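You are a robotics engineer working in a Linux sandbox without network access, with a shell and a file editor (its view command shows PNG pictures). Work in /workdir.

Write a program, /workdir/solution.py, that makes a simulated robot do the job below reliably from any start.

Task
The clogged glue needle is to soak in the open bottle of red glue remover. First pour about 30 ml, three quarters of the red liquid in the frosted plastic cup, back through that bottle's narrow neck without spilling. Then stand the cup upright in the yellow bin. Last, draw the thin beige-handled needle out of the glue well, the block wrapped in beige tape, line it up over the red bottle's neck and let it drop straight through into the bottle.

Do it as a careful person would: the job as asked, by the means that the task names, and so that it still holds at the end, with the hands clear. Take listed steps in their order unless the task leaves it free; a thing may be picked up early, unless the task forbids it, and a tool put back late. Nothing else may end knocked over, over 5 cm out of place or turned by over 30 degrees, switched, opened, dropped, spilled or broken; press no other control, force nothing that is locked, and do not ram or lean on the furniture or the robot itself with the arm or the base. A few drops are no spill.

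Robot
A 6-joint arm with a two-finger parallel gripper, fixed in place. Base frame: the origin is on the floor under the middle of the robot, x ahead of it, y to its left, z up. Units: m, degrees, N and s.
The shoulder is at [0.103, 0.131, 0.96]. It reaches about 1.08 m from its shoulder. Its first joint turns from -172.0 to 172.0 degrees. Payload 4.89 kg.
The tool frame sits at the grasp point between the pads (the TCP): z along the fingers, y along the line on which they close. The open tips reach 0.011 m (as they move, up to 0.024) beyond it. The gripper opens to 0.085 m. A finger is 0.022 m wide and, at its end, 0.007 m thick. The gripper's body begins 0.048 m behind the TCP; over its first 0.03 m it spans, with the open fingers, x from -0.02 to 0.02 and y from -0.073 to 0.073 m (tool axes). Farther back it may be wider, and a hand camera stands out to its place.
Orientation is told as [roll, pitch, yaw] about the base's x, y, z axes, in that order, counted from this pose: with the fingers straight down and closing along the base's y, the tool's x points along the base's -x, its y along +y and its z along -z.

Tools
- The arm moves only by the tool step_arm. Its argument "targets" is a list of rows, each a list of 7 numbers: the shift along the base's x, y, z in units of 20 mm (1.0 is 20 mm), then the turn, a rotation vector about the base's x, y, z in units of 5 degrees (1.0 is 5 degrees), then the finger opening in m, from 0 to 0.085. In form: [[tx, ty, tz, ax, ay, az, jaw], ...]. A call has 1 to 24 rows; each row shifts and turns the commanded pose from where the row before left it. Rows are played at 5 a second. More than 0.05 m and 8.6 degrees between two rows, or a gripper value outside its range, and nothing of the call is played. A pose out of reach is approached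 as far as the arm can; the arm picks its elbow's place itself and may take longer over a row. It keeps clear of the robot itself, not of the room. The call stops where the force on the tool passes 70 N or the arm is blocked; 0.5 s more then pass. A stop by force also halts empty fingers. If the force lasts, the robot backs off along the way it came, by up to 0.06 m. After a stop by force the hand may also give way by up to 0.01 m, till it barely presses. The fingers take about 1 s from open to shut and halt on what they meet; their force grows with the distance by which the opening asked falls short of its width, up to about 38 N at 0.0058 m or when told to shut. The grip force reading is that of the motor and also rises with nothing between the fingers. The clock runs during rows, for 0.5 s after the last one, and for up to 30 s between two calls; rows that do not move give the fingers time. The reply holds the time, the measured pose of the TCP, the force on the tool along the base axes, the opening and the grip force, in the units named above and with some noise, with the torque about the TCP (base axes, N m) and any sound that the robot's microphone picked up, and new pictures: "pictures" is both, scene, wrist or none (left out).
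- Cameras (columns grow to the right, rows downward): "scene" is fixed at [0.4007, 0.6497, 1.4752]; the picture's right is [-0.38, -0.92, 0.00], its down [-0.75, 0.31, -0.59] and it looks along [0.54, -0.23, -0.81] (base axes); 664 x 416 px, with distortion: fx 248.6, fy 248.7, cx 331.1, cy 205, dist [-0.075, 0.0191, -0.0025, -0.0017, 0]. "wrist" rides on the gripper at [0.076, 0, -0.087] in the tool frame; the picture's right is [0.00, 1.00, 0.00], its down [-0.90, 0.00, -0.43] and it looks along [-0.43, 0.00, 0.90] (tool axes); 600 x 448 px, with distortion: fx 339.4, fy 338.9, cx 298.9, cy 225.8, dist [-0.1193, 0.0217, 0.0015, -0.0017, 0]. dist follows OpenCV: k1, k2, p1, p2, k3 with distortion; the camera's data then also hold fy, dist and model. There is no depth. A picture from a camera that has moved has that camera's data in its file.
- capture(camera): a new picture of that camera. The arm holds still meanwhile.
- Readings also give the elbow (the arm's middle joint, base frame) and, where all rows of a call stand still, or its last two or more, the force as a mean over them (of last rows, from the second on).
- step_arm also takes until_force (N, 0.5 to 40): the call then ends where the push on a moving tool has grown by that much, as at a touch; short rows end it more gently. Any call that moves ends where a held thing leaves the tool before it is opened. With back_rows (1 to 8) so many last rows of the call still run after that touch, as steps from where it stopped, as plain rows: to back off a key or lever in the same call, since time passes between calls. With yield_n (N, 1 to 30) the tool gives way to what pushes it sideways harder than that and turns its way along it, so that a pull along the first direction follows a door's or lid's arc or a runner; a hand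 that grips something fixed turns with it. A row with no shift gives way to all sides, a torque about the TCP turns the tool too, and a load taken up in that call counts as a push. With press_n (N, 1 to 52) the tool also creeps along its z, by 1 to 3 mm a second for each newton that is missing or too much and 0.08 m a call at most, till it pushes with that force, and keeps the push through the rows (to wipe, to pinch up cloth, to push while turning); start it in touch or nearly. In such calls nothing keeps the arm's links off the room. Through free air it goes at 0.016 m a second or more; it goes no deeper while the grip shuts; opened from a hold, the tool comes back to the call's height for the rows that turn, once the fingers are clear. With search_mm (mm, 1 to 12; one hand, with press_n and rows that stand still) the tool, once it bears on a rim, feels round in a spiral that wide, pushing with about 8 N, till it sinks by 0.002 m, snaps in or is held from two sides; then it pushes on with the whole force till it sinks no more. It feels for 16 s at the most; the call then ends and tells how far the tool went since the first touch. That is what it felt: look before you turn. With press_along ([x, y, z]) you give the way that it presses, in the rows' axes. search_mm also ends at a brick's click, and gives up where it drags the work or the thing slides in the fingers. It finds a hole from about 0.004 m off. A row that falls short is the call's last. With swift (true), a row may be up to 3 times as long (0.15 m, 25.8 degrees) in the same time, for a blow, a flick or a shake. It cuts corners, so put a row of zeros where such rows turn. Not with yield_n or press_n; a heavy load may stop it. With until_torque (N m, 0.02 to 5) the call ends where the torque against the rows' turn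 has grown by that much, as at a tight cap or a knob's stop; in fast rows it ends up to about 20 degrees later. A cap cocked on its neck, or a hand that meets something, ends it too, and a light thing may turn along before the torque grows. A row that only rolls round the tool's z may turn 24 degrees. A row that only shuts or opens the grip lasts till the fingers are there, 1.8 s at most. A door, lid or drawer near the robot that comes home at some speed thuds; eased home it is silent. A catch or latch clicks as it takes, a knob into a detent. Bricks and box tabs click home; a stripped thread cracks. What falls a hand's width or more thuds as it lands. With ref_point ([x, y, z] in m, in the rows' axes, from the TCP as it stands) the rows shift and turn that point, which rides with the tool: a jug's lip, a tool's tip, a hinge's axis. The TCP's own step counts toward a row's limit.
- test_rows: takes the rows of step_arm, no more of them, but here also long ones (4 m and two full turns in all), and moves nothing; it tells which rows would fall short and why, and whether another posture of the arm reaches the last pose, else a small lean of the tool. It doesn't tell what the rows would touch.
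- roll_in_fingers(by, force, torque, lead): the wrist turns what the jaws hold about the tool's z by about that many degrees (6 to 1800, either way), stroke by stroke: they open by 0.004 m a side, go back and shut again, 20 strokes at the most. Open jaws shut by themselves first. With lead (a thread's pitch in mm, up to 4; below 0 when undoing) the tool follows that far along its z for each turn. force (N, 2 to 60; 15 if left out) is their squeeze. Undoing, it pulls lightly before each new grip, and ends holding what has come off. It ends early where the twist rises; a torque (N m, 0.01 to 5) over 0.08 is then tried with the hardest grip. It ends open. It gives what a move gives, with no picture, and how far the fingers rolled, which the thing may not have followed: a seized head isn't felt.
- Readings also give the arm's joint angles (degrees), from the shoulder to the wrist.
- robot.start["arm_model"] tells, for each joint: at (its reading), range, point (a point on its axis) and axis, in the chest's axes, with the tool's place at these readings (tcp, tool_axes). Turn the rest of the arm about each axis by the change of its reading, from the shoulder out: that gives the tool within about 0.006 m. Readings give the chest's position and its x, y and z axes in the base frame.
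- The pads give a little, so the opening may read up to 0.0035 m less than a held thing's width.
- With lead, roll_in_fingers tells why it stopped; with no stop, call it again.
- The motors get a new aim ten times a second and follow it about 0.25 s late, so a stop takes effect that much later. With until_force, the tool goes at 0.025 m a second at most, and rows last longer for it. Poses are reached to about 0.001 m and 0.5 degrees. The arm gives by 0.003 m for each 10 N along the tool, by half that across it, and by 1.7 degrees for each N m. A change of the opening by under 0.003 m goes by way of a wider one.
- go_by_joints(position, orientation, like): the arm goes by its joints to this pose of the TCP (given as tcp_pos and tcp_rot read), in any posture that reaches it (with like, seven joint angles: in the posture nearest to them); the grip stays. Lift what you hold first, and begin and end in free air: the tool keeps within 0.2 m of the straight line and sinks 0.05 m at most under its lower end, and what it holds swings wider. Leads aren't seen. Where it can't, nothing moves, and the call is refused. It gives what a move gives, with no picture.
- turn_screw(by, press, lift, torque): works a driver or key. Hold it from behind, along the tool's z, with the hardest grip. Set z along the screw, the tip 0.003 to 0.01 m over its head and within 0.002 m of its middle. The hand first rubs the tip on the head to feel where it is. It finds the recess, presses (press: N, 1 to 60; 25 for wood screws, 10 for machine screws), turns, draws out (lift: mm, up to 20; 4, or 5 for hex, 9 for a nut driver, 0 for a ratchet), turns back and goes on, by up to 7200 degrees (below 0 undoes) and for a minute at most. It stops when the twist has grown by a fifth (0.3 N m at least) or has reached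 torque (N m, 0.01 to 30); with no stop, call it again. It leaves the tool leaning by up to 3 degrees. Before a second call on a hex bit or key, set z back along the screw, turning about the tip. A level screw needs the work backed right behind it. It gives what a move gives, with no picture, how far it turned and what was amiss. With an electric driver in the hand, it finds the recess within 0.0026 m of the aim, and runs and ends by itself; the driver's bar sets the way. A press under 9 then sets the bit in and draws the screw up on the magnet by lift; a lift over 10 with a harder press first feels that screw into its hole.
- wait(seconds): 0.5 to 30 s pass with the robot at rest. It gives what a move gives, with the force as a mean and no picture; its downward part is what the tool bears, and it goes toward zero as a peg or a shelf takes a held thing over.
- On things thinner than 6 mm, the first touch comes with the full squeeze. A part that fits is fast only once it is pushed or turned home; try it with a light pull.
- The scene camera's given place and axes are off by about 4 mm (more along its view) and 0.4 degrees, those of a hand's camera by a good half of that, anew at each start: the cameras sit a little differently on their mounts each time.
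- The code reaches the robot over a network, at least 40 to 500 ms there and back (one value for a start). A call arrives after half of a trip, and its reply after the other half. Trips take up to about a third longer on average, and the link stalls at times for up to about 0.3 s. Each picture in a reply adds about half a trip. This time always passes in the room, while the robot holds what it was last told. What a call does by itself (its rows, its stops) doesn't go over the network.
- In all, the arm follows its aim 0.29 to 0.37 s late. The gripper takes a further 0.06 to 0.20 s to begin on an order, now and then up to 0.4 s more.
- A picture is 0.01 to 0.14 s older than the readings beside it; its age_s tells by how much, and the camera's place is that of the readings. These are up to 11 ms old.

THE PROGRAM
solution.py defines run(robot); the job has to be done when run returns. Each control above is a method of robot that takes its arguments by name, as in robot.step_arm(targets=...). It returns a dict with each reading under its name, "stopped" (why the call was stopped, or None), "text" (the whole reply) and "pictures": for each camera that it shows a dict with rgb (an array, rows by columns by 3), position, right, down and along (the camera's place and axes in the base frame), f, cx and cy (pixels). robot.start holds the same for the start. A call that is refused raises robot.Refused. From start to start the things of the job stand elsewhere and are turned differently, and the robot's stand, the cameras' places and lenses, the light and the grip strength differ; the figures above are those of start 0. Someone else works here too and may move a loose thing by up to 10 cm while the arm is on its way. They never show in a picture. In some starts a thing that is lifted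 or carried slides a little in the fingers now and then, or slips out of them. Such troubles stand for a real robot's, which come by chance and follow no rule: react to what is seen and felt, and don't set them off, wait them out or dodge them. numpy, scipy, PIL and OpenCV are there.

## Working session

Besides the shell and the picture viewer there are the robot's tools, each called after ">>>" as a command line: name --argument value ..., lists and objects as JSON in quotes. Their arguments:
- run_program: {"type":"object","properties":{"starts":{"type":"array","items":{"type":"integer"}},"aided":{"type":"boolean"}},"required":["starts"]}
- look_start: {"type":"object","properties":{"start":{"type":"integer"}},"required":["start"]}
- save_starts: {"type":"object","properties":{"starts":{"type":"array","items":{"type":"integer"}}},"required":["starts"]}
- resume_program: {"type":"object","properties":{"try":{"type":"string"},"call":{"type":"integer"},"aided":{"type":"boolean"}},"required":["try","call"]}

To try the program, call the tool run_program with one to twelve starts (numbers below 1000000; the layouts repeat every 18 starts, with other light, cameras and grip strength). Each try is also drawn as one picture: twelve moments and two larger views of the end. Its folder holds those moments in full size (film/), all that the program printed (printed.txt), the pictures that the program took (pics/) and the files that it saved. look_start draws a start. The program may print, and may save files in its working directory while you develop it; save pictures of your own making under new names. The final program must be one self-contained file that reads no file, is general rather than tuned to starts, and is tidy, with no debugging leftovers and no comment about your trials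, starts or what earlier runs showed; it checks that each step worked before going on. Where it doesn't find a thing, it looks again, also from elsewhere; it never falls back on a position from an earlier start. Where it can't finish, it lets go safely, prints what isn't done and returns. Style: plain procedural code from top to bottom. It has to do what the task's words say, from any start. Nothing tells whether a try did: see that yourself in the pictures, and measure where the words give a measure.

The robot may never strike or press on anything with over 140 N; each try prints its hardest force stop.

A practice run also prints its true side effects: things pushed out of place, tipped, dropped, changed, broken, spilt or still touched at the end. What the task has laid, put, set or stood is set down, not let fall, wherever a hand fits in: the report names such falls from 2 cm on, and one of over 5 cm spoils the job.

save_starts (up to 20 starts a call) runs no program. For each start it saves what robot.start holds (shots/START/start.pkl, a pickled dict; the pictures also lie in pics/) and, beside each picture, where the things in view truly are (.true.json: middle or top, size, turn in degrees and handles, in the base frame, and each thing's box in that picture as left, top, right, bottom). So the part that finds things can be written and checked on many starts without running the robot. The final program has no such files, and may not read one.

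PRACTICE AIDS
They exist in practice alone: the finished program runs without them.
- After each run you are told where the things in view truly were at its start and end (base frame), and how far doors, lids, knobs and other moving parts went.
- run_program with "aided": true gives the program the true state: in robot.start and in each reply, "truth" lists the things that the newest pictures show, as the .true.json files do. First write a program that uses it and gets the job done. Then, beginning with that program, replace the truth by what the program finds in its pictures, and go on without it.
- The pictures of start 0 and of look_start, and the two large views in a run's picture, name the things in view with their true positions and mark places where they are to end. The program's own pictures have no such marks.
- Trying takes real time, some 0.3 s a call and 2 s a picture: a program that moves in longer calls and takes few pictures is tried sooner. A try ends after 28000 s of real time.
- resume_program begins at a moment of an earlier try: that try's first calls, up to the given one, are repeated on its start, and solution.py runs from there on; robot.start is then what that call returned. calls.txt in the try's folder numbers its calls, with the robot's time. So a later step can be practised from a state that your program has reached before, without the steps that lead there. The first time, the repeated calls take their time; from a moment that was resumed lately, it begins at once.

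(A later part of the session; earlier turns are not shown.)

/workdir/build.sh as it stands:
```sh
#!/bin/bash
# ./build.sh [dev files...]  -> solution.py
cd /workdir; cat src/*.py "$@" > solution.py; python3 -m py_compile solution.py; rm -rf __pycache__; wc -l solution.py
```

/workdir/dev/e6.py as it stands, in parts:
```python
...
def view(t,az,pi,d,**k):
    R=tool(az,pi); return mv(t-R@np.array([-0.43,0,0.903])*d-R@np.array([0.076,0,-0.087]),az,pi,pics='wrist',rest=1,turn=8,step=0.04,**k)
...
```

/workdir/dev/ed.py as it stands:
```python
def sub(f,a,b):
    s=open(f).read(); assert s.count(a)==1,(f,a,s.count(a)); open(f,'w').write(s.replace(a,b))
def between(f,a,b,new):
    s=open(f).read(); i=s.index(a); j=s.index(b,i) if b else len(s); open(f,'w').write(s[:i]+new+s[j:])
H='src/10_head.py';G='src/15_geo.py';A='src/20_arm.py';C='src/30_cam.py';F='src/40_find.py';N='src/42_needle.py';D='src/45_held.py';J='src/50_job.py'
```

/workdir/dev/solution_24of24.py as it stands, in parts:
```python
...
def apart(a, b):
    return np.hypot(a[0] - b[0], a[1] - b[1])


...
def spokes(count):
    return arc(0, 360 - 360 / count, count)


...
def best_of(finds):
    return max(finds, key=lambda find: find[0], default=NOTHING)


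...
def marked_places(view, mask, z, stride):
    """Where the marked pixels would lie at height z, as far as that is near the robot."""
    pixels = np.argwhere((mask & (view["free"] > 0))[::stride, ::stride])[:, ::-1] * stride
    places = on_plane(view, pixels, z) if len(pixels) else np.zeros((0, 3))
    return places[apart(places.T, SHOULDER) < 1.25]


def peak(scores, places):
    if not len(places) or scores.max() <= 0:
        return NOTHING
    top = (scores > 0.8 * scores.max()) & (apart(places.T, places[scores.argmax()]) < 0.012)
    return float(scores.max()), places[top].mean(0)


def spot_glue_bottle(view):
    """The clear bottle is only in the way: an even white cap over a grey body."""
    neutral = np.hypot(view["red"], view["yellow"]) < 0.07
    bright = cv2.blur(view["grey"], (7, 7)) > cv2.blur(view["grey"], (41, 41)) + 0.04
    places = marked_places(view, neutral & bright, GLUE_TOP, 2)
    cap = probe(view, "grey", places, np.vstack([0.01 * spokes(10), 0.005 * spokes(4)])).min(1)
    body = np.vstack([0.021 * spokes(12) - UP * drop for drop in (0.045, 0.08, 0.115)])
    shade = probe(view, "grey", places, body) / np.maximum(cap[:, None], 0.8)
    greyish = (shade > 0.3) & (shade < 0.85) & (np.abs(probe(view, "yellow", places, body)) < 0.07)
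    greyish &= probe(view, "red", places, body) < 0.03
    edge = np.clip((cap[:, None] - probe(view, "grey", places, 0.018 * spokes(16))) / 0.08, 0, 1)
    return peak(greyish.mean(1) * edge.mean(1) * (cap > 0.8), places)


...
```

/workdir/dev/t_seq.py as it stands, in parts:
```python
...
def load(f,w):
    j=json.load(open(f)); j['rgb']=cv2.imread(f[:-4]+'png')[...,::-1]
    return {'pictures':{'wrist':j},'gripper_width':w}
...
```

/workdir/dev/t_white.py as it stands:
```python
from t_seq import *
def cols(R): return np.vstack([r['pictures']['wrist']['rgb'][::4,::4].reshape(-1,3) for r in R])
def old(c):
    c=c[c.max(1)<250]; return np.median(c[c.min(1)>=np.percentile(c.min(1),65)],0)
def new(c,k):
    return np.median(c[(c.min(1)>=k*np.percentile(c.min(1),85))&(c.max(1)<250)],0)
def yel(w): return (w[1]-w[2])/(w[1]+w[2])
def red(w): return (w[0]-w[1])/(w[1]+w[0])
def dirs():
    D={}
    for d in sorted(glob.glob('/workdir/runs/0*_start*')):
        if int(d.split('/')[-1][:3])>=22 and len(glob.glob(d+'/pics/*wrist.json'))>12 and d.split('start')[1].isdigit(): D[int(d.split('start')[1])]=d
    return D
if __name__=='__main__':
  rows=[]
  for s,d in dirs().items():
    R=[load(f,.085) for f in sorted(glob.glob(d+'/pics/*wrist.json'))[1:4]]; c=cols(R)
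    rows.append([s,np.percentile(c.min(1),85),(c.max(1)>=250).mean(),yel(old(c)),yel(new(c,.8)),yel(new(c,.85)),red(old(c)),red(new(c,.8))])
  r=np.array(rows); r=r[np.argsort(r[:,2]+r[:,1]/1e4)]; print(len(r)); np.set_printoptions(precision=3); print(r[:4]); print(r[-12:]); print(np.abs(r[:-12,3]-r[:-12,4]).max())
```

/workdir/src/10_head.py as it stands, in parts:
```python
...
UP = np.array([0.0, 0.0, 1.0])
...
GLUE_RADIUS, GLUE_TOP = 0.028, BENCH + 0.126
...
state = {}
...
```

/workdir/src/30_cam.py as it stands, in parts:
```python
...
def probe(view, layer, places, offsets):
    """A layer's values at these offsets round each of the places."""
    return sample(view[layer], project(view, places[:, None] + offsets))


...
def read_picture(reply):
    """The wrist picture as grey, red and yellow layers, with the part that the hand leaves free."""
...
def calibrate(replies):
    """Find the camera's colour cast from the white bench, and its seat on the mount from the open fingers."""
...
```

>>> save_starts --starts '[2100,2101,2102,2103,2104,2105,2106,2107,2108,2109,2110,2111,2112,2113,2114,2115,2116,2117,2118,2119]'

```text
shots/2100: start.pkl, pics/000_scene.true.json, pics/000_wrist.true.json
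shots/2101: start.pkl, pics/000_scene.true.json, pics/000_wrist.true.json
shots/2102: start.pkl, pics/000_scene.true.json, pics/000_wrist.true.json
shots/2103: start.pkl, pics/000_scene.true.json, pics/000_wrist.true.json
shots/2104: start.pkl, pics/000_scene.true.json, pics/000_wrist.true.json
shots/2105: start.pkl, pics/000_scene.true.json, pics/000_wrist.true.json
shots/2106: start.pkl, pics/000_scene.true.json, pics/000_wrist.true.json
shots/2107: start.pkl, pics/000_scene.true.json, pics/000_wrist.true.json
shots/2108: start.pkl, pics/000_scene.true.json, pics/000_wrist.true.json
shots/2109: start.pkl, pics/000_scene.true.json, pics/000_wrist.true.json
shots/2110: start.pkl, pics/000_scene.true.json, pics/000_wrist.true.json
shots/2111: start.pkl, pics/000_scene.true.json, pics/000_wrist.true.json
shots/2112: start.pkl, pics/000_scene.true.json, pics/000_wrist.true.json
shots/2113: start.pkl, pics/000_scene.true.json, pics/000_wrist.true.json
shots/2114: start.pkl, pics/000_scene.true.json, pics/000_wrist.true.json
shots/2115: start.pkl, pics/000_scene.true.json, pics/000_wrist.true.json
shots/2116: start.pkl, pics/000_scene.true.json, pics/000_wrist.true.json
shots/2117: start.pkl, pics/000_scene.true.json, pics/000_wrist.true.json
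shots/2118: start.pkl, pics/000_scene.true.json, pics/000_wrist.true.json
shots/2119: start.pkl, pics/000_scene.true.json, pics/000_wrist.true.json
```

>>> save_starts --starts '[2120,2121,2122,2123,2124,2125,2126,2127,2128,2129,2130,2131,2132,2133,2134,2135,2136,2137,2138,2139]'

```text
shots/2120: start.pkl, pics/000_scene.true.json, pics/000_wrist.true.json
shots/2121: start.pkl, pics/000_scene.true.json, pics/000_wrist.true.json
shots/2122: start.pkl, pics/000_scene.true.json, pics/000_wrist.true.json
shots/2123: start.pkl, pics/000_scene.true.json, pics/000_wrist.true.json
shots/2124: start.pkl, pics/000_scene.true.json, pics/000_wrist.true.json
shots/2125: start.pkl, pics/000_scene.true.json, pics/000_wrist.true.json
shots/2126: start.pkl, pics/000_scene.true.json, pics/000_wrist.true.json
shots/2127: start.pkl, pics/000_scene.true.json, pics/000_wrist.true.json
shots/2128: start.pkl, pics/000_scene.true.json, pics/000_wrist.true.json
shots/2129: start.pkl, pics/000_scene.true.json, pics/000_wrist.true.json
shots/2130: start.pkl, pics/000_scene.true.json, pics/000_wrist.true.json
shots/2131: start.pkl, pics/000_scene.true.json, pics/000_wrist.true.json
shots/2132: start.pkl, pics/000_scene.true.json, pics/000_wrist.true.json
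shots/2133: start.pkl, pics/000_scene.true.json, pics/000_wrist.true.json
shots/2134: start.pkl, pics/000_scene.true.json, pics/000_wrist.true.json
shots/2135: start.pkl, pics/000_scene.true.json, pics/000_wrist.true.json
shots/2136: start.pkl, pics/000_scene.true.json, pics/000_wrist.true.json
shots/2137: start.pkl, pics/000_scene.true.json, pics/000_wrist.true.json
shots/2138: start.pkl, pics/000_scene.true.json, pics/000_wrist.true.json
shots/2139: start.pkl, pics/000_scene.true.json, pics/000_wrist.true.json
```

>>> save_starts --starts '[2140,2141,2142,2143,2144,2145,2146,2147,2148,2149,2150,2151,2152,2153,2154,2155,2156,2157,2158,2159]'

```text
shots/2140: start.pkl, pics/000_scene.true.json, pics/000_wrist.true.json
shots/2141: start.pkl, pics/000_scene.true.json, pics/000_wrist.true.json
shots/2142: start.pkl, pics/000_scene.true.json, pics/000_wrist.true.json
shots/2143: start.pkl, pics/000_scene.true.json, pics/000_wrist.true.json
shots/2144: start.pkl, pics/000_scene.true.json, pics/000_wrist.true.json
shots/2145: start.pkl, pics/000_scene.true.json, pics/000_wrist.true.json
shots/2146: start.pkl, pics/000_scene.true.json, pics/000_wrist.true.json
shots/2147: start.pkl, pics/000_scene.true.json, pics/000_wrist.true.json
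shots/2148: start.pkl, pics/000_scene.true.json, pics/000_wrist.true.json
shots/2149: start.pkl, pics/000_scene.true.json, pics/000_wrist.true.json
shots/2150: start.pkl, pics/000_scene.true.json, pics/000_wrist.true.json
shots/2151: start.pkl, pics/000_scene.true.json, pics/000_wrist.true.json
shots/2152: start.pkl, pics/000_scene.true.json, pics/000_wrist.true.json
shots/2153: start.pkl, pics/000_scene.true.json, pics/000_wrist.true.json
shots/2154: start.pkl, pics/000_scene.true.json, pics/000_wrist.true.json
shots/2155: start.pkl, pics/000_scene.true.json, pics/000_wrist.true.json
shots/2156: start.pkl, pics/000_scene.true.json, pics/000_wrist.true.json
shots/2157: start.pkl, pics/000_scene.true.json, pics/000_wrist.true.json
shots/2158: start.pkl, pics/000_scene.true.json, pics/000_wrist.true.json
shots/2159: start.pkl, pics/000_scene.true.json, pics/000_wrist.true.json
```

>>> save_starts --starts '[2160,2161,2162,2163,2164,2165,2166,2167,2168,2169,2170,2171,2172,2173,2174,2175,2176,2177,2178,2179]'

```text
shots/2160: start.pkl, pics/000_scene.true.json, pics/000_wrist.true.json
shots/2161: start.pkl, pics/000_scene.true.json, pics/000_wrist.true.json
shots/2162: start.pkl, pics/000_scene.true.json, pics/000_wrist.true.json
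shots/2163: start.pkl, pics/000_scene.true.json, pics/000_wrist.true.json
shots/2164: start.pkl, pics/000_scene.true.json, pics/000_wrist.true.json
shots/2165: start.pkl, pics/000_scene.true.json, pics/000_wrist.true.json
shots/2166: start.pkl, pics/000_scene.true.json, pics/000_wrist.true.json
shots/2167: start.pkl, pics/000_scene.true.json, pics/000_wrist.true.json
shots/2168: start.pkl, pics/000_scene.true.json, pics/000_wrist.true.json
shots/2169: start.pkl, pics/000_scene.true.json, pics/000_wrist.true.json
shots/2170: start.pkl, pics/000_scene.true.json, pics/000_wrist.true.json
shots/2171: start.pkl, pics/000_scene.true.json, pics/000_wrist.true.json
shots/2172: start.pkl, pics/000_scene.true.json, pics/000_wrist.true.json
shots/2173: start.pkl, pics/000_scene.true.json, pics/000_wrist.true.json
shots/2174: start.pkl, pics/000_scene.true.json, pics/000_wrist.true.json
shots/2175: start.pkl, pics/000_scene.true.json, pics/000_wrist.true.json
shots/2176: start.pkl, pics/000_scene.true.json, pics/000_wrist.true.json
shots/2177: start.pkl, pics/000_scene.true.json, pics/000_wrist.true.json
shots/2178: start.pkl, pics/000_scene.true.json, pics/000_wrist.true.json
shots/2179: start.pkl, pics/000_scene.true.json, pics/000_wrist.true.json
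```

>>> save_starts --starts '[2180,2181,2182,2183,2184,2185,2186,2187,2188,2189,2190,2191,2192,2193,2194,2195,2196,2197,2198,2199]'

```text
shots/2180: start.pkl, pics/000_scene.true.json, pics/000_wrist.true.json
shots/2181: start.pkl, pics/000_scene.true.json, pics/000_wrist.true.json
shots/2182: start.pkl, pics/000_scene.true.json, pics/000_wrist.true.json
shots/2183: start.pkl, pics/000_scene.true.json, pics/000_wrist.true.json
shots/2184: start.pkl, pics/000_scene.true.json, pics/000_wrist.true.json
shots/2185: start.pkl, pics/000_scene.true.json, pics/000_wrist.true.json
shots/2186: start.pkl, pics/000_scene.true.json, pics/000_wrist.true.json
shots/2187: start.pkl, pics/000_scene.true.json, pics/000_wrist.true.json
shots/2188: start.pkl, pics/000_scene.true.json, pics/000_wrist.true.json
shots/2189: start.pkl, pics/000_scene.true.json, pics/000_wrist.true.json
shots/2190: start.pkl, pics/000_scene.true.json, pics/000_wrist.true.json
shots/2191: start.pkl, pics/000_scene.true.json, pics/000_wrist.true.json
shots/2192: start.pkl, pics/000_scene.true.json, pics/000_wrist.true.json
shots/2193: start.pkl, pics/000_scene.true.json, pics/000_wrist.true.json
shots/2194: start.pkl, pics/000_scene.true.json, pics/000_wrist.true.json
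shots/2195: start.pkl, pics/000_scene.true.json, pics/000_wrist.true.json
shots/2196: start.pkl, pics/000_scene.true.json, pics/000_wrist.true.json
shots/2197: start.pkl, pics/000_scene.true.json, pics/000_wrist.true.json
shots/2198: start.pkl, pics/000_scene.true.json, pics/000_wrist.true.json
shots/2199: start.pkl, pics/000_scene.true.json, pics/000_wrist.true.json
```

```bash
cd /workdir && ./build.sh dev/rec.py && cd dev && cat > t_ext.py <<'E'
from t_white import *
rows=[]
for s,f in [(s,f'/workdir/shots/{s}/pics/000_wrist.png') for s in range(2000,2200)]+[(s,d+'/pics/000_wrist.png') for s,d in dirs().items()]:
    im=cv2.imread(f)[...,::-1]; c=im[::2,::2].reshape(-1,3); w=new(c,.8); g=im.mean(2).astype(np.float32)
    lap=np.abs(cv2.Laplacian(g,cv2.CV_32F)); gr=np.hypot(*np.gradient(cv2.GaussianBlur(g,(0,0),2)))
    rows.append([s,np.percentile(c.max(1),60),(c.max(1)>=250).mean(),yel(w),red(w),np.percentile(lap,99)/np.percentile(gr,99),np.percentile(cv2.blur(lap,(9,9))[g<235],20),np.percentile(c.min(1),85)])
r=np.array(rows)
for k,n in enumerate('p60 burnt yel red sharp noise p85'.split(),1):
    o=np.argsort(r[:,k]); print(n,'LOW',' '.join(f'{r[i,0]:.0f}:{r[i,k]:.3g}' for i in o[:5]),'HIGH',' '.join(f'{r[i,0]:.0f}:{r[i,k]:.3g}' for i in o[::-1][:8]))
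E
python3 t_ext.py
```

```text
1253 solution.py
p60 LOW 2147:46 55:50 34:51 24:52 2095:54 HIGH 2118:211 2060:210 62:207 1052:206 33:201 80:192 2078:190 2193:186
burnt LOW 83:0 2001:0 2002:0 82:0 2004:0 HIGH 2118:0.283 2019:0.215 2117:0.207 79:0.163 1052:0.161 66:0.155 32:0.14 2101:0.126
yel LOW 2004:-0.0494 2054:-0.0444 2167:-0.0372 6:-0.037 73:-0.0323 HIGH 2051:0.107 2196:0.0627 2086:0.06 2113:0.0571 2149:0.0565 22:0.0533 0:0.0529 2116:0.0469
red LOW 1028:-0.0446 2016:-0.0436 2092:-0.0425 2054:-0.0424 2163:-0.0422 HIGH 2181:0.0602 2113:0.0588 2196:0.0501 2081:0.0474 2062:0.046 2159:0.0443 2051:0.036 2143:0.0332
sharp LOW 7:1.08 2171:1.09 16:1.2 2029:1.2 1:1.23 HIGH 2089:5.45 59:5.33 2065:5.23 2130:5.18 2099:4.98 2168:4.93 2145:4.88 2154:4.87
noise LOW 2182:2.14 70:2.16 16:2.17 1016:2.17 2002:2.17 HIGH 2019:2.95 2130:2.93 2:2.88 2118:2.83 66:2.83 0:2.8 2101:2.74 2015:2.72
p85 LOW 2182:93 2196:113 34:118 2062:122 2161:124 HIGH 2118:254 2117:246 2019:244 1052:243 2060:237 32:234 33:228 79:226
```

>>> run_program --starts '[79,2118,2019,2117,2060,2182,2196,2054,2113,2171,2051,2130]'

```text
start 79: the program ran to its end; ended at 264 s after 84 calls; force stops 0; side effects: none; picture: runs/044_start79/film.png
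truly, at the start (base frame, m): frosted plastic cup middle [0.387, 0.626, 0.793], turned 104.0 degrees; glue remover bottle middle [0.539, 0.86, 0.816], turned 27.0 degrees; reject bin top [0.849, 0.208, 0.754], turned -134.0 degrees; glue needle middle [0.583, 0.52, 0.788], turned -44.0 degrees; tank hull middle [0.437, 0.462, 0.762], turned -58.0 degrees; tweezer arm middle [0.517, 0.364, 0.757], turned to -0.0 degrees (shut 0.0, open 6.0); steel tweezers middle [0.523, 0.367, 0.757], turned 123.0 degrees; black dipping cap middle [0.531, 0.493, 0.754], turned -45.0 degrees; taped glue well middle [0.585, 0.514, 0.769], turned -45.0 degrees; hook dish middle [0.583, 0.424, 0.757], turned -45.0 degrees; lid middle [0.69, 0.617, 0.868], turned 115.0 degrees
truly, at the end (base frame, m): frosted plastic cup middle [0.847, 0.208, 0.797], turned -83.0 degrees; glue remover bottle middle [0.539, 0.86, 0.816], turned 27.0 degrees; lid middle [0.636, 0.849, 0.758], turned -45.0 degrees; tank hull middle [0.315, 0.734, 0.759], turned 35.0 degrees; glue bottle middle [0.69, 0.617, 0.811], turned 115.0 degrees; taped glue well middle [0.585, 0.515, 0.769], turned -44.0 degrees; black dipping cap middle [0.531, 0.493, 0.754], turned -45.0 degrees; domed cream lid middle [0.76, 0.56, 0.779], turned -45.0 degrees; tank hull middle [0.437, 0.462, 0.762], turned -58.0 degrees; wheel dish middle [0.697, 0.515, 0.757], turned -45.0 degrees; bag of spare wheels middle [0.806, 0.619, 0.754]; hair tie middle [0.761, 0.558, 0.752]
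truly, parts that move: tweezer arm turns from 0 (shut) to 6 (open) degrees: -0 at the start, -0 to -0 on the way, -0 at the end; dial turns from 0 (shut) to 355 (open) degrees: 0 at the start, 0 to 0 on the way, 0 at the end; counting scale tare button slides from 0 (shut) to 2 (open) mm: -0 at the start, -0 to -0 on the way, -0 at the end
About 30 ml have gone into the bottle.
The cup stands in the bin and the needle is in the bottle.

start 2118: the program ran to its end; ended at 233 s after 77 calls; force stops 0; side effects: none; picture: runs/044_start2118/film.png
truly, at the start (base frame, m): frosted plastic cup middle [0.286, 0.633, 0.793], turned -28.0 degrees; glue remover bottle middle [0.377, 0.573, 0.816], turned 50.0 degrees; glue needle middle [0.512, 0.52, 0.788], turned -44.0 degrees; steel tweezers middle [0.453, 0.367, 0.757], turned 123.0 degrees; tweezer arm middle [0.446, 0.364, 0.757], turned to -0.0 degrees (shut 0.0, open 6.0); hook dish middle [0.512, 0.424, 0.757], turned -45.0 degrees; lid middle [0.619, 0.617, 0.868], turned 115.0 degrees; tank hull middle [0.366, 0.462, 0.762], turned -58.0 degrees; black dipping cap middle [0.46, 0.493, 0.754], turned -45.0 degrees; plate dish middle [0.611, 0.422, 0.757], turned -45.0 degrees; taped glue well middle [0.514, 0.514, 0.769], turned -45.0 degrees; hatch dish middle [0.641, 0.329, 0.757], turned -45.0 degrees; armour plate middle [0.394, 0.547, 0.751], turned 5.0 degrees; wheel dish middle [0.627, 0.515, 0.757], turned -45.0 degrees; spare wheel middle [0.587, 0.542, 0.751], turned -45.0 degrees; glue bottle middle [0.619, 0.617, 0.811], turned 115.0 degrees
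truly, at the end (base frame, m): frosted plastic cup middle [0.768, 0.143, 0.797], turned -157.0 degrees; glue remover bottle middle [0.377, 0.573, 0.816], turned 50.0 degrees; tank hull middle [0.366, 0.462, 0.762], turned -58.0 degrees; armour plate middle [0.394, 0.547, 0.751], turned 5.0 degrees; black dipping cap middle [0.46, 0.493, 0.754], turned -45.0 degrees; taped glue well middle [0.514, 0.512, 0.769], turned -46.0 degrees; tweezer arm middle [0.446, 0.364, 0.757], turned to -0.0 degrees (shut 0.0, open 6.0); lid middle [0.619, 0.617, 0.868], turned 115.0 degrees; hook dish middle [0.512, 0.424, 0.757], turned -45.0 degrees; steel tweezers middle [0.453, 0.367, 0.757], turned 123.0 degrees; tank hull middle [0.244, 0.734, 0.759], turned 35.0 degrees; spare wheel middle [0.587, 0.542, 0.751], turned -45.0 degrees; glue bottle middle [0.619, 0.617, 0.811], turned 115.0 degrees; hatch cover middle [0.588, 0.486, 0.751], turned 15.0 degrees; hatch cover middle [0.6, 0.507, 0.752], turned -45.0 degrees; hatch cover middle [0.605, 0.52, 0.752], turned -5.0 degrees
truly, parts that move: tweezer arm turns from 0 (shut) to 6 (open) degrees: -0 at the start, -0 to -0 on the way, -0 at the end
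About 30 ml have gone into the bottle.
The cup stands in the bin and the needle is in the bottle.

start 2019: the program ran to its end; ended at 278 s after 80 calls; force stops 0; side effects: none; picture: runs/044_start2019/film.png
truly, at the start (base frame, m): frosted plastic cup middle [0.366, 0.604, 0.793], turned 112.0 degrees; glue remover bottle middle [0.344, 0.834, 0.816], turned -163.0 degrees; glue needle middle [0.512, 0.52, 0.788], turned -44.0 degrees; tweezer arm middle [0.446, 0.364, 0.757], turned to -0.0 degrees (shut 0.0, open 6.0); steel tweezers middle [0.453, 0.367, 0.757], turned 123.0 degrees
truly, at the end (base frame, m): frosted plastic cup middle [0.906, 0.22, 0.797], turned -169.0 degrees; glue remover bottle middle [0.344, 0.834, 0.816], turned -163.0 degrees; tank hull middle [0.244, 0.734, 0.759], turned 35.0 degrees; lid middle [0.566, 0.849, 0.758], turned -45.0 degrees; tank hull middle [0.366, 0.462, 0.762], turned -58.0 degrees
truly, parts that move: tweezer arm turns from 0 (shut) to 6 (open) degrees: -0 at the start, -0 to -0 on the way, -0 at the end; dial turns from 0 (shut) to 355 (open) degrees: 0 at the start, 0 to 0 on the way, 0 at the end; counting scale tare button slides from 0 (shut) to 2 (open) mm: -0 at the start, -0 to -0 on the way, -0 at the end
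About 30 ml have gone into the bottle.
The cup stands in the bin and the needle is in the bottle.

start 2117: the program ran to its end; ended at 246 s after 80 calls; force stops 0; side effects: none; picture: runs/044_start2117/film.png
truly, at the start (base frame, m): frosted plastic cup middle [0.332, 0.691, 0.793], turned 178.0 degrees; glue remover bottle middle [0.387, 0.798, 0.816], turned -140.0 degrees; reject bin top [0.793, 0.233, 0.754], turned -141.0 degrees; glue needle middle [0.477, 0.556, 0.788], turned -44.0 degrees; tank hull middle [0.331, 0.498, 0.762], turned -58.0 degrees
truly, at the end (base frame, m): frosted plastic cup middle [0.792, 0.233, 0.797], turned 121.0 degrees; glue remover bottle middle [0.388, 0.798, 0.816], turned -140.0 degrees; reject bin top [0.793, 0.233, 0.754], turned -141.0 degrees; lid middle [0.584, 0.652, 0.868], turned 115.0 degrees; tank hull middle [0.209, 0.769, 0.759], turned 35.0 degrees; glue bottle middle [0.584, 0.652, 0.811], turned 115.0 degrees; lid middle [0.53, 0.884, 0.758], turned -45.0 degrees; taped glue well middle [0.479, 0.549, 0.769], turned -45.0 degrees; black dipping cap middle [0.425, 0.528, 0.754], turned -45.0 degrees; spare wheel middle [0.552, 0.577, 0.751], turned -45.0 degrees; spare wheel middle [0.586, 0.578, 0.753], turned -45.0 degrees; wheel dish middle [0.591, 0.55, 0.757], turned -45.0 degrees; domed cream lid middle [0.654, 0.596, 0.779], turned -45.0 degrees; rolled tape stub middle [0.622, 0.558, 0.754], turned -42.0 degrees; hand cream pot middle [0.654, 0.596, 0.759], turned -45.0 degrees; hair tie middle [0.655, 0.593, 0.752]
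truly, parts that move: tweezer arm turns from 0 (shut) to 6 (open) degrees: -0 at the start, -0 to -0 on the way, -0 at the end; counting scale tare button slides from 0 (shut) to 2 (open) mm: -0 at the start, -0 to -0 on the way, -0 at the end
About 30 ml have gone into the bottle.
The cup stands in the bin and the needle is in the bottle.

start 2060: the program ran to its end; ended at 312 s after 96 calls; force stops 0; side effects: none; picture: runs/044_start2060/film.png
truly, at the start (base frame, m): frosted plastic cup middle [0.324, 0.764, 0.793], turned 63.0 degrees; glue remover bottle middle [0.45, 0.774, 0.816], turned -147.0 degrees; glue needle middle [0.477, 0.485, 0.788], turned -44.0 degrees; lid middle [0.584, 0.581, 0.868], turned 115.0 degrees; tank hull middle [0.331, 0.427, 0.762], turned -58.0 degrees; tweezer arm middle [0.411, 0.329, 0.757], turned to -0.0 degrees (shut 0.0, open 6.0); black dipping cap middle [0.425, 0.458, 0.754], turned -45.0 degrees; steel tweezers middle [0.417, 0.332, 0.757], turned 123.0 degrees; taped glue well middle [0.479, 0.479, 0.769], turned -45.0 degrees; hook dish middle [0.477, 0.388, 0.757], turned -45.0 degrees
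truly, at the end (base frame, m): frosted plastic cup middle [0.741, 0.121, 0.797], turned 15.0 degrees; glue remover bottle middle [0.45, 0.774, 0.816], turned -147.0 degrees; lid middle [0.584, 0.581, 0.868], turned 115.0 degrees; lid middle [0.53, 0.813, 0.758], turned -45.0 degrees; glue bottle middle [0.584, 0.581, 0.811], turned 115.0 degrees; tank hull middle [0.209, 0.699, 0.759], turned 35.0 degrees; taped glue well middle [0.481, 0.477, 0.769], turned -45.0 degrees; black dipping cap middle [0.425, 0.458, 0.754], turned -45.0 degrees; domed cream lid middle [0.654, 0.525, 0.779], turned -45.0 degrees; wheel dish middle [0.591, 0.479, 0.757], turned -45.0 degrees; hair tie middle [0.655, 0.523, 0.752]; bag of spare wheels middle [0.7, 0.584, 0.754]; tank hull middle [0.331, 0.427, 0.762], turned -58.0 degrees; hook dish middle [0.477, 0.388, 0.757], turned -45.0 degrees; plate dish middle [0.576, 0.387, 0.757], turned -45.0 degrees
truly, parts that move: tweezer arm turns from 0 (shut) to 6 (open) degrees: -0 at the start, -0 to -0 on the way, -0 at the end; dial turns from 0 (shut) to 355 (open) degrees: 0 at the start, 0 to 0 on the way, 0 at the end; counting scale tare button slides from 0 (shut) to 2 (open) mm: -0 at the start, -0 to -0 on the way, -0 at the end
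About 29 ml have gone into the bottle.
Trying again: the needle is not in the fingers.
The cup stands in the bin and the needle is in the bottle.

start 2182: the program ran to its end; ended at 246 s after 79 calls; force stops 0; side effects: none; picture: runs/044_start2182/film.png
truly, at the start (base frame, m): frosted plastic cup middle [0.394, 0.763, 0.793], turned 0.0 degrees; glue remover bottle middle [0.57, 0.74, 0.816], turned -131.0 degrees; reject bin top [0.843, 0.258, 0.754], turned -23.0 degrees
truly, at the end (base frame, m): glue remover bottle middle [0.57, 0.74, 0.816], turned -131.0 degrees; lid middle [0.619, 0.617, 0.868], turned 115.0 degrees; glue bottle middle [0.619, 0.617, 0.811], turned 115.0 degrees; lid middle [0.565, 0.849, 0.758], turned -45.0 degrees; spare wheel middle [0.587, 0.542, 0.751], turned -45.0 degrees; taped glue well middle [0.514, 0.514, 0.769], turned -45.0 degrees; domed cream lid middle [0.689, 0.561, 0.779], turned -45.0 degrees; spare wheel middle [0.621, 0.543, 0.753], turned -45.0 degrees; hatch cover middle [0.604, 0.52, 0.752], turned -5.0 degrees; hand cream pot middle [0.689, 0.561, 0.759], turned -45.0 degrees; hatch cover middle [0.617, 0.52, 0.755], turned 25.0 degrees; spare wheel middle [0.618, 0.521, 0.753], turned -45.0 degrees; armour plate middle [0.64, 0.526, 0.752], turned -5.0 degrees; wheel dish middle [0.627, 0.515, 0.757], turned -45.0 degrees; hair tie middle [0.69, 0.558, 0.752]; hatch cover middle [0.628, 0.511, 0.752], turned 45.0 degrees
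truly, parts that move: tweezer arm turns from 0 (shut) to 6 (open) degrees: -0 at the start, -0 to -0 on the way, -0 at the end; counting scale tare button slides from 0 (shut) to 2 (open) mm: -0 at the start, -0 to -0 on the way, -0 at the end
About 28 ml have gone into the bottle.
The cup stands in the bin and the needle is in the bottle.

start 2196: the program ran to its end; ended at 237 s after 79 calls; force stops 0; side effects: none; picture: runs/044_start2196/film.png
truly, at the start (base frame, m): frosted plastic cup middle [0.497, 0.6, 0.793], turned -27.0 degrees; glue remover bottle middle [0.569, 0.781, 0.816], turned -6.0 degrees; glue needle middle [0.583, 0.52, 0.788], turned -44.0 degrees
truly, at the end (base frame, m): frosted plastic cup middle [0.83, 0.199, 0.797], turned -108.0 degrees; glue remover bottle middle [0.569, 0.781, 0.816], turned -6.0 degrees; lid middle [0.69, 0.617, 0.868], turned 115.0 degrees; lid middle [0.636, 0.849, 0.758], turned -45.0 degrees; glue bottle middle [0.69, 0.617, 0.811], turned 115.0 degrees; taped glue well middle [0.585, 0.514, 0.769], turned -45.0 degrees; tank hull middle [0.315, 0.734, 0.759], turned 35.0 degrees; spare wheel middle [0.658, 0.542, 0.751], turned -45.0 degrees; black dipping cap middle [0.531, 0.493, 0.754], turned -45.0 degrees; spare wheel middle [0.692, 0.543, 0.753], turned -45.0 degrees; hatch cover middle [0.675, 0.52, 0.752], turned -5.0 degrees; hatch cover middle [0.688, 0.52, 0.755], turned 25.0 degrees; domed cream lid middle [0.76, 0.56, 0.779], turned -45.0 degrees; spare wheel middle [0.689, 0.52, 0.753], turned -45.0 degrees; hatch cover middle [0.671, 0.507, 0.752], turned -45.0 degrees; wheel dish middle [0.697, 0.515, 0.757], turned -45.0 degrees
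truly, parts that move: tweezer arm turns from 0 (shut) to 6 (open) degrees: -0 at the start, -0 to -0 on the way, -0 at the end
About 29 ml have gone into the bottle.
The cup stands in the bin and the needle is in the bottle.

start 2054: the program ran to its end; ended at 246 s after 79 calls; force stops 0; side effects: none; picture: runs/044_start2054/film.png
truly, at the start (base frame, m): frosted plastic cup middle [0.42, 0.758, 0.793], turned -1.0 degrees; glue remover bottle middle [0.327, 0.582, 0.816], turned -80.0 degrees; glue needle middle [0.512, 0.52, 0.788], turned -44.0 degrees; tweezer arm middle [0.446, 0.364, 0.757], turned to -0.0 degrees (shut 0.0, open 6.0); steel tweezers middle [0.453, 0.367, 0.757], turned 123.0 degrees; tank hull middle [0.366, 0.462, 0.762], turned -58.0 degrees; lid middle [0.619, 0.617, 0.868], turned 115.0 degrees; hook dish middle [0.512, 0.424, 0.757], turned -45.0 degrees
truly, at the end (base frame, m): frosted plastic cup middle [0.772, 0.158, 0.797], turned 163.0 degrees; glue remover bottle middle [0.327, 0.582, 0.816], turned -80.0 degrees; tank hull middle [0.366, 0.462, 0.762], turned -58.0 degrees; armour plate middle [0.394, 0.547, 0.751], turned 5.0 degrees; black dipping cap middle [0.46, 0.493, 0.754], turned -45.0 degrees; taped glue well middle [0.514, 0.513, 0.769], turned -45.0 degrees; tank hull middle [0.244, 0.734, 0.759], turned 35.0 degrees; tweezer arm middle [0.446, 0.364, 0.757], turned to -0.0 degrees (shut 0.0, open 6.0); steel tweezers middle [0.453, 0.367, 0.757], turned 123.0 degrees; hook dish middle [0.512, 0.424, 0.757], turned -45.0 degrees; lid middle [0.619, 0.617, 0.868], turned 115.0 degrees; spare wheel middle [0.587, 0.542, 0.751], turned -45.0 degrees; glue bottle middle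 [0.619, 0.617, 0.811], turned 115.0 degrees; hatch cover middle [0.588, 0.486, 0.751], turned 15.0 degrees; hatch cover middle [0.6, 0.507, 0.752], turned -45.0 degrees; hatch cover middle [0.605, 0.52, 0.752], turned -5.0 degrees
truly, parts that move: tweezer arm turns from 0 (shut) to 6 (open) degrees: -0 at the start, -0 to -0 on the way, -0 at the end
About 31 ml have gone into the bottle.
The cup stands in the bin and the needle is in the bottle.

start 2113: the program ran to its end; ended at 271 s after 86 calls; force stops 0; side effects: none; picture: runs/044_start2113/film.png
truly, at the start (base frame, m): frosted plastic cup middle [0.387, 0.627, 0.793], turned 104.0 degrees; glue remover bottle middle [0.538, 0.86, 0.816], turned 27.0 degrees; reject bin top [0.848, 0.208, 0.754], turned -134.0 degrees; glue needle middle [0.582, 0.521, 0.788], turned -44.0 degrees; steel tweezers middle [0.523, 0.368, 0.757], turned 123.0 degrees
truly, at the end (base frame, m): frosted plastic cup middle [0.849, 0.209, 0.797], turned 112.0 degrees; glue remover bottle middle [0.538, 0.86, 0.816], turned 27.0 degrees; reject bin top [0.849, 0.208, 0.754], turned -134.0 degrees; lid middle [0.636, 0.849, 0.758], turned -45.0 degrees; tank hull middle [0.314, 0.734, 0.759], turned 35.0 degrees; glue bottle middle [0.689, 0.617, 0.811], turned 115.0 degrees; taped glue well middle [0.585, 0.513, 0.769], turned -46.0 degrees; black dipping cap middle [0.531, 0.493, 0.754], turned -45.0 degrees; tank hull middle [0.437, 0.463, 0.762], turned -58.0 degrees; bag of spare wheels middle [0.805, 0.62, 0.754]
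truly, parts that move: tweezer arm turns from 0 (shut) to 6 (open) degrees: -0 at the start, -0 to -0 on the way, -0 at the end; counting scale tare button slides from 0 (shut) to 2 (open) mm: -0 at the start, -0 to -0 on the way, -0 at the end
About 29 ml have gone into the bottle.
The cup stands in the bin and the needle is in the bottle.

start 2171: the program ran to its end; ended at 261 s after 77 calls; force stops 0; side effects: none; picture: runs/044_start2171/film.png
truly, at the start (base frame, m): frosted plastic cup middle [0.332, 0.691, 0.793], turned 178.0 degrees; glue remover bottle middle [0.387, 0.798, 0.816], turned -140.0 degrees; reject bin top [0.793, 0.233, 0.754], turned -141.0 degrees; glue needle middle [0.477, 0.556, 0.788], turned -44.0 degrees
truly, at the end (base frame, m): glue remover bottle middle [0.387, 0.798, 0.816], turned -140.0 degrees; lid middle [0.584, 0.652, 0.868], turned 115.0 degrees; tank hull middle [0.209, 0.769, 0.759], turned 35.0 degrees; glue bottle middle [0.584, 0.652, 0.811], turned 115.0 degrees; lid middle [0.53, 0.884, 0.758], turned -45.0 degrees; taped glue well middle [0.478, 0.549, 0.769], turned -45.0 degrees; black dipping cap middle [0.425, 0.528, 0.754], turned -45.0 degrees; tank hull middle [0.331, 0.498, 0.762], turned -58.0 degrees; spare wheel middle [0.552, 0.577, 0.751], turned -45.0 degrees; spare wheel middle [0.586, 0.578, 0.753], turned -45.0 degrees; wheel dish middle [0.591, 0.55, 0.757], turned -45.0 degrees; domed cream lid middle [0.654, 0.596, 0.779], turned -45.0 degrees; hook dish middle [0.477, 0.459, 0.757], turned -45.0 degrees; hand cream pot middle [0.654, 0.596, 0.759], turned -45.0 degrees; hair tie middle [0.655, 0.593, 0.752]; bag of spare wheels middle [0.7, 0.655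, 0.754]
truly, parts that move: tweezer arm turns from 0 (shut) to 6 (open) degrees: -0 at the start, -0 to -0 on the way, -0 at the end; counting scale tare button slides from 0 (shut) to 2 (open) mm: -0 at the start, -0 to -0 on the way, -0 at the end
About 29 ml have gone into the bottle.
The cup stands in the bin and the needle is in the bottle.

start 2051: the program ran to its end; ended at 252 s after 84 calls; force stops 0; side effects: none; picture: runs/044_start2051/film.png
truly, at the start (base frame, m): frosted plastic cup middle [0.523, 0.69, 0.793], turned 37.0 degrees; glue remover bottle middle [0.507, 0.892, 0.816], turned -150.0 degrees; reject bin top [0.921, 0.277, 0.754], turned -30.0 degrees; glue needle middle [0.547, 0.556, 0.788], turned -44.0 degrees
truly, at the end (base frame, m): frosted plastic cup middle [0.919, 0.276, 0.797], turned 75.0 degrees; glue remover bottle middle [0.507, 0.892, 0.816], turned -150.0 degrees; reject bin top [0.921, 0.277, 0.754], turned -30.0 degrees; lid middle [0.601, 0.884, 0.758], turned -45.0 degrees; lid middle [0.654, 0.652, 0.868], turned 115.0 degrees; tank hull middle [0.279, 0.769, 0.759], turned 35.0 degrees; glue bottle middle [0.654, 0.652, 0.811], turned 115.0 degrees; taped glue well middle [0.55, 0.55, 0.769], turned -44.0 degrees; black dipping cap middle [0.495, 0.528, 0.754], turned -45.0 degrees; domed cream lid middle [0.725, 0.596, 0.779], turned -45.0 degrees; tank hull middle [0.402, 0.498, 0.762], turned -58.0 degrees; wheel dish middle [0.662, 0.55, 0.757], turned -45.0 degrees; hand cream pot middle [0.725, 0.596, 0.759], turned -45.0 degrees; hair tie middle [0.726, 0.593, 0.752]; bag of spare wheels middle [0.77, 0.655, 0.754]; hook dish middle [0.547, 0.459, 0.757], turned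 -45.0 degrees
truly, parts that move: tweezer arm turns from 0 (shut) to 6 (open) degrees: -0 at the start, -0 to -0 on the way, -0 at the end; dial turns from 0 (shut) to 355 (open) degrees: 0 at the start, 0 to 0 on the way, 0 at the end
About 29 ml have gone into the bottle.
The cup stands in the bin and the needle is in the bottle.

start 2130: the program ran to its end; ended at 240 s after 79 calls; force stops 0; side effects: none; picture: runs/044_start2130/film.png
truly, at the start (base frame, m): frosted plastic cup middle [0.334, 0.687, 0.793], turned -87.0 degrees; glue remover bottle middle [0.465, 0.677, 0.816], turned -77.0 degrees; reject bin top [0.728, 0.245, 0.756], turned -55.0 degrees; glue needle middle [0.512, 0.591, 0.788], turned -44.0 degrees; tank hull middle [0.366, 0.533, 0.762], turned -58.0 degrees
truly, at the end (base frame, m): frosted plastic cup middle [0.73, 0.245, 0.799], turned 148.0 degrees; glue remover bottle middle [0.465, 0.677, 0.816], turned -77.0 degrees; reject bin top [0.728, 0.245, 0.756], turned -55.0 degrees; lid middle [0.619, 0.687, 0.868], turned 115.0 degrees; taped glue well middle [0.514, 0.585, 0.769], turned -45.0 degrees; armour plate middle [0.394, 0.618, 0.751], turned 5.0 degrees; black dipping cap middle [0.46, 0.564, 0.754], turned -45.0 degrees; tank hull middle [0.366, 0.533, 0.762], turned -58.0 degrees; glue bottle middle [0.619, 0.687, 0.811], turned 115.0 degrees; spare wheel middle [0.587, 0.613, 0.751], turned -45.0 degrees; hook dish middle [0.512, 0.494, 0.757], turned -45.0 degrees; hatch cover middle [0.605, 0.591, 0.752], turned -5.0 degrees; hatch cover middle [0.588, 0.557, 0.751], turned 15.0 degrees; hatch cover middle [0.6, 0.578, 0.752], turned -45.0 degrees; hatch cover middle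 [0.618, 0.591, 0.755], turned 25.0 degrees; spare wheel middle [0.621, 0.613, 0.753], turned -45.0 degrees
truly, parts that move: tweezer arm turns from 0 (shut) to 6 (open) degrees: -0 at the start, -0 to -0 on the way, -0 at the end; counting scale tare button slides from 0 (shut) to 2 (open) mm: -0 at the start, -0 to -0 on the way, -0 at the end
About 31 ml have gone into the bottle.
The cup stands in the bin and the needle is in the bottle.
```

```bash
cd /workdir/dev; cat > t_glue3.py <<'E'
from t_white import *
def spot2(view):
    neutral = np.hypot(view["red"], view["yellow"]) < 0.07
    bright = cv2.blur(view["grey"], (7, 7)) > cv2.blur(view["grey"], (41, 41)) + 0.04
    places = marked_places(view, neutral & bright, GLUE_TOP, 2)
    cap = probe(view, "grey", places, np.vstack([0.01 * spokes(10), 0.005 * spokes(4)])).min(1)
    body = np.vstack([0.021 * spokes(12) - UP * drop for drop in (0.045, 0.08, 0.115)])
    shade = probe(view, "grey", places, body) / np.maximum(cap[:, None], 0.8)
    greyish = (shade > 0.3) & (shade < 0.85) & (np.abs(probe(view, "yellow", places, body)) < 0.07)
    greyish &= probe(view, "red", places, body) < 0.03
    step = np.clip((view["grey"].max() - 1) / 3, 0.02, 0.08)
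    edge = np.clip((cap[:, None] - probe(view, "grey", places, 0.018 * spokes(16))) / step, 0, 1)
    return peak(greyish.mean(1) * edge.mean(1) * (cap > 0.8), places)
def f(a):
    s,d=a; R=[load(f,.085) for f in sorted(glob.glob(d+'/pics/*wrist.json'))[1:4]]
    state.update(mount=np.zeros(3),held=None); calibrate(R); V=[read_picture(r) for r in R]
    G=best_of(map(spot_well,V))[1]+[.108,.099,0]
    ps=[l.split() for l in open(d+'/log.txt') if l[0]=='p']; run=int(d.split('/')[-1][:3])
    V+=[read_picture(pic(run,s,int(p[0][1:]))) for p in ps if any(k in p[4] for k in('close_in','hover','look_at_bottle','lambda'))]
    out=f'{s:5}'
    for sp in (spot_glue_bottle,spot2):
        fs=[sp(v) for v in V]
        out+=' |'+' '.join('  - ' if p is None else f'{100*sc:3.0f}'+(' ' if apart(p,G)<.025 else 'x') for sc,p in fs[:10])
    return out
if __name__=='__main__':
  D=dirs()
  with Pool(2) as p: print('\n'.join(p.map(f,[(s,D[s]) for s in (79,2118,2019,2117,2060,1052,32,33,2182,2196,2130,31)])))
E
OMP_NUM_THREADS=1 python3 t_glue3.py
```

```text
   79 | 36x  77   78   13x  10x  10x  39x  17x  89    8x | 41x  94   81   13x  10x  10x  39x  17x 100   10x
 2118 | 35x  81  100   27x  13x  32x   3x   3x  79   73  | 46x  86  100   27x  13x  32x   3x   3x 100  100 
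 2019 | 59x  49   98   52x   9x  11x  59x  58x  44x  15x | 67x  50  100   63x  10x  12x  59x  59x  46x  19x
 2117 | 44x  72   95   17x   5x  22x  44x  43x  44x  86  | 62x  86   97   19x   7x  27x  44x  43x  44x 100 
 2060 | 32x  74   97   17x  17x   8x  24x  24x  84   83  | 33x  78   97   17x  18x  11x  24x  24x 100  100 
 1052 | 32x  63   87   15x   -   11x | 47x  75  100   18x   -   12x
   32 | 32x  76   87   32x   7x  21x  50x  52x  78   21x | 35x  86  100   32x   9x  28x  50x  52x  97   26x
   33 | 44x  78   97   14x  25x  87   27x  30x  94   94  | 48x  78  100   14x  27x  88   27x  30x 100  100 
 2182 | 52x  86   94   17x  15x  89   49x  47x  91   97  | 52x  86   94   17x  15x  89   50x  48x  91   97 
 2196 | 35x  92   79   40x  10x  11x  16x  17x  95   17x | 35x  92   79   40x  10x  11x  16x  17x  95   17x
 2130 | 56x  91  100   29x  13x  93   10x   6x  60x  51  | 58x  92  100   34x  13x 100   11x   6x  85   96 
   31 | 75x  89  100    8x  15x  25x  17x  14x  94   25x | 75x  89  100    8x  15x  25x  17x  14x  98   27x
```

```bash
cd /workdir && python3 - <<'E'
exec(open('dev/ed.py').read())
sub(F,"""    edge = np.clip((cap[:, None] - probe(view, "grey", places, 0.018 * spokes(16))) / 0.08, 0, 1)
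""","""    contrast = np.clip((view["grey"].max() - 1) / 3, 0.02, 0.08)
    edge = np.clip((cap[:, None] - probe(view, "grey", places, 0.018 * spokes(16))) / contrast, 0, 1)
""")
E
./build.sh; diff solution.py dev/solution_24of24.py; md5sum solution.py
```

```text
1209 solution.py
51c51
< LIP_AHEAD, LIP_GAP, LIP_HEAD = 0.0005, 0.0036, 0.0017
---
> LIP_AHEAD, LIP_GAP, LIP_HEAD = 0.0005, 0.0036, 0.0014
435,436c435,436
<     colours = colours[colours.min(1) >= 0.8 * np.percentile(colours.min(1), 85)]
<     state["white"] = np.median(colours[colours.max(1) < 250], 0)
---
>     colours = colours[colours.max(1) < 250]
>     state["white"] = np.median(colours[colours.min(1) >= np.percentile(colours.min(1), 65)], 0)
549,550c549
<     contrast = np.clip((view["grey"].max() - 1) / 3, 0.02, 0.08)
<     edge = np.clip((cap[:, None] - probe(view, "grey", places, 0.018 * spokes(16))) / contrast, 0, 1)
---
>     edge = np.clip((cap[:, None] - probe(view, "grey", places, 0.018 * spokes(16))) / 0.08, 0, 1)
932c931
<     while poured < 0.92 * TO_POUR and last_tilt < 85:
---
>     while poured < 0.9 * TO_POUR and last_tilt < 85:
d327c808f1c14c55ab9165b21b97c412  solution.py
```

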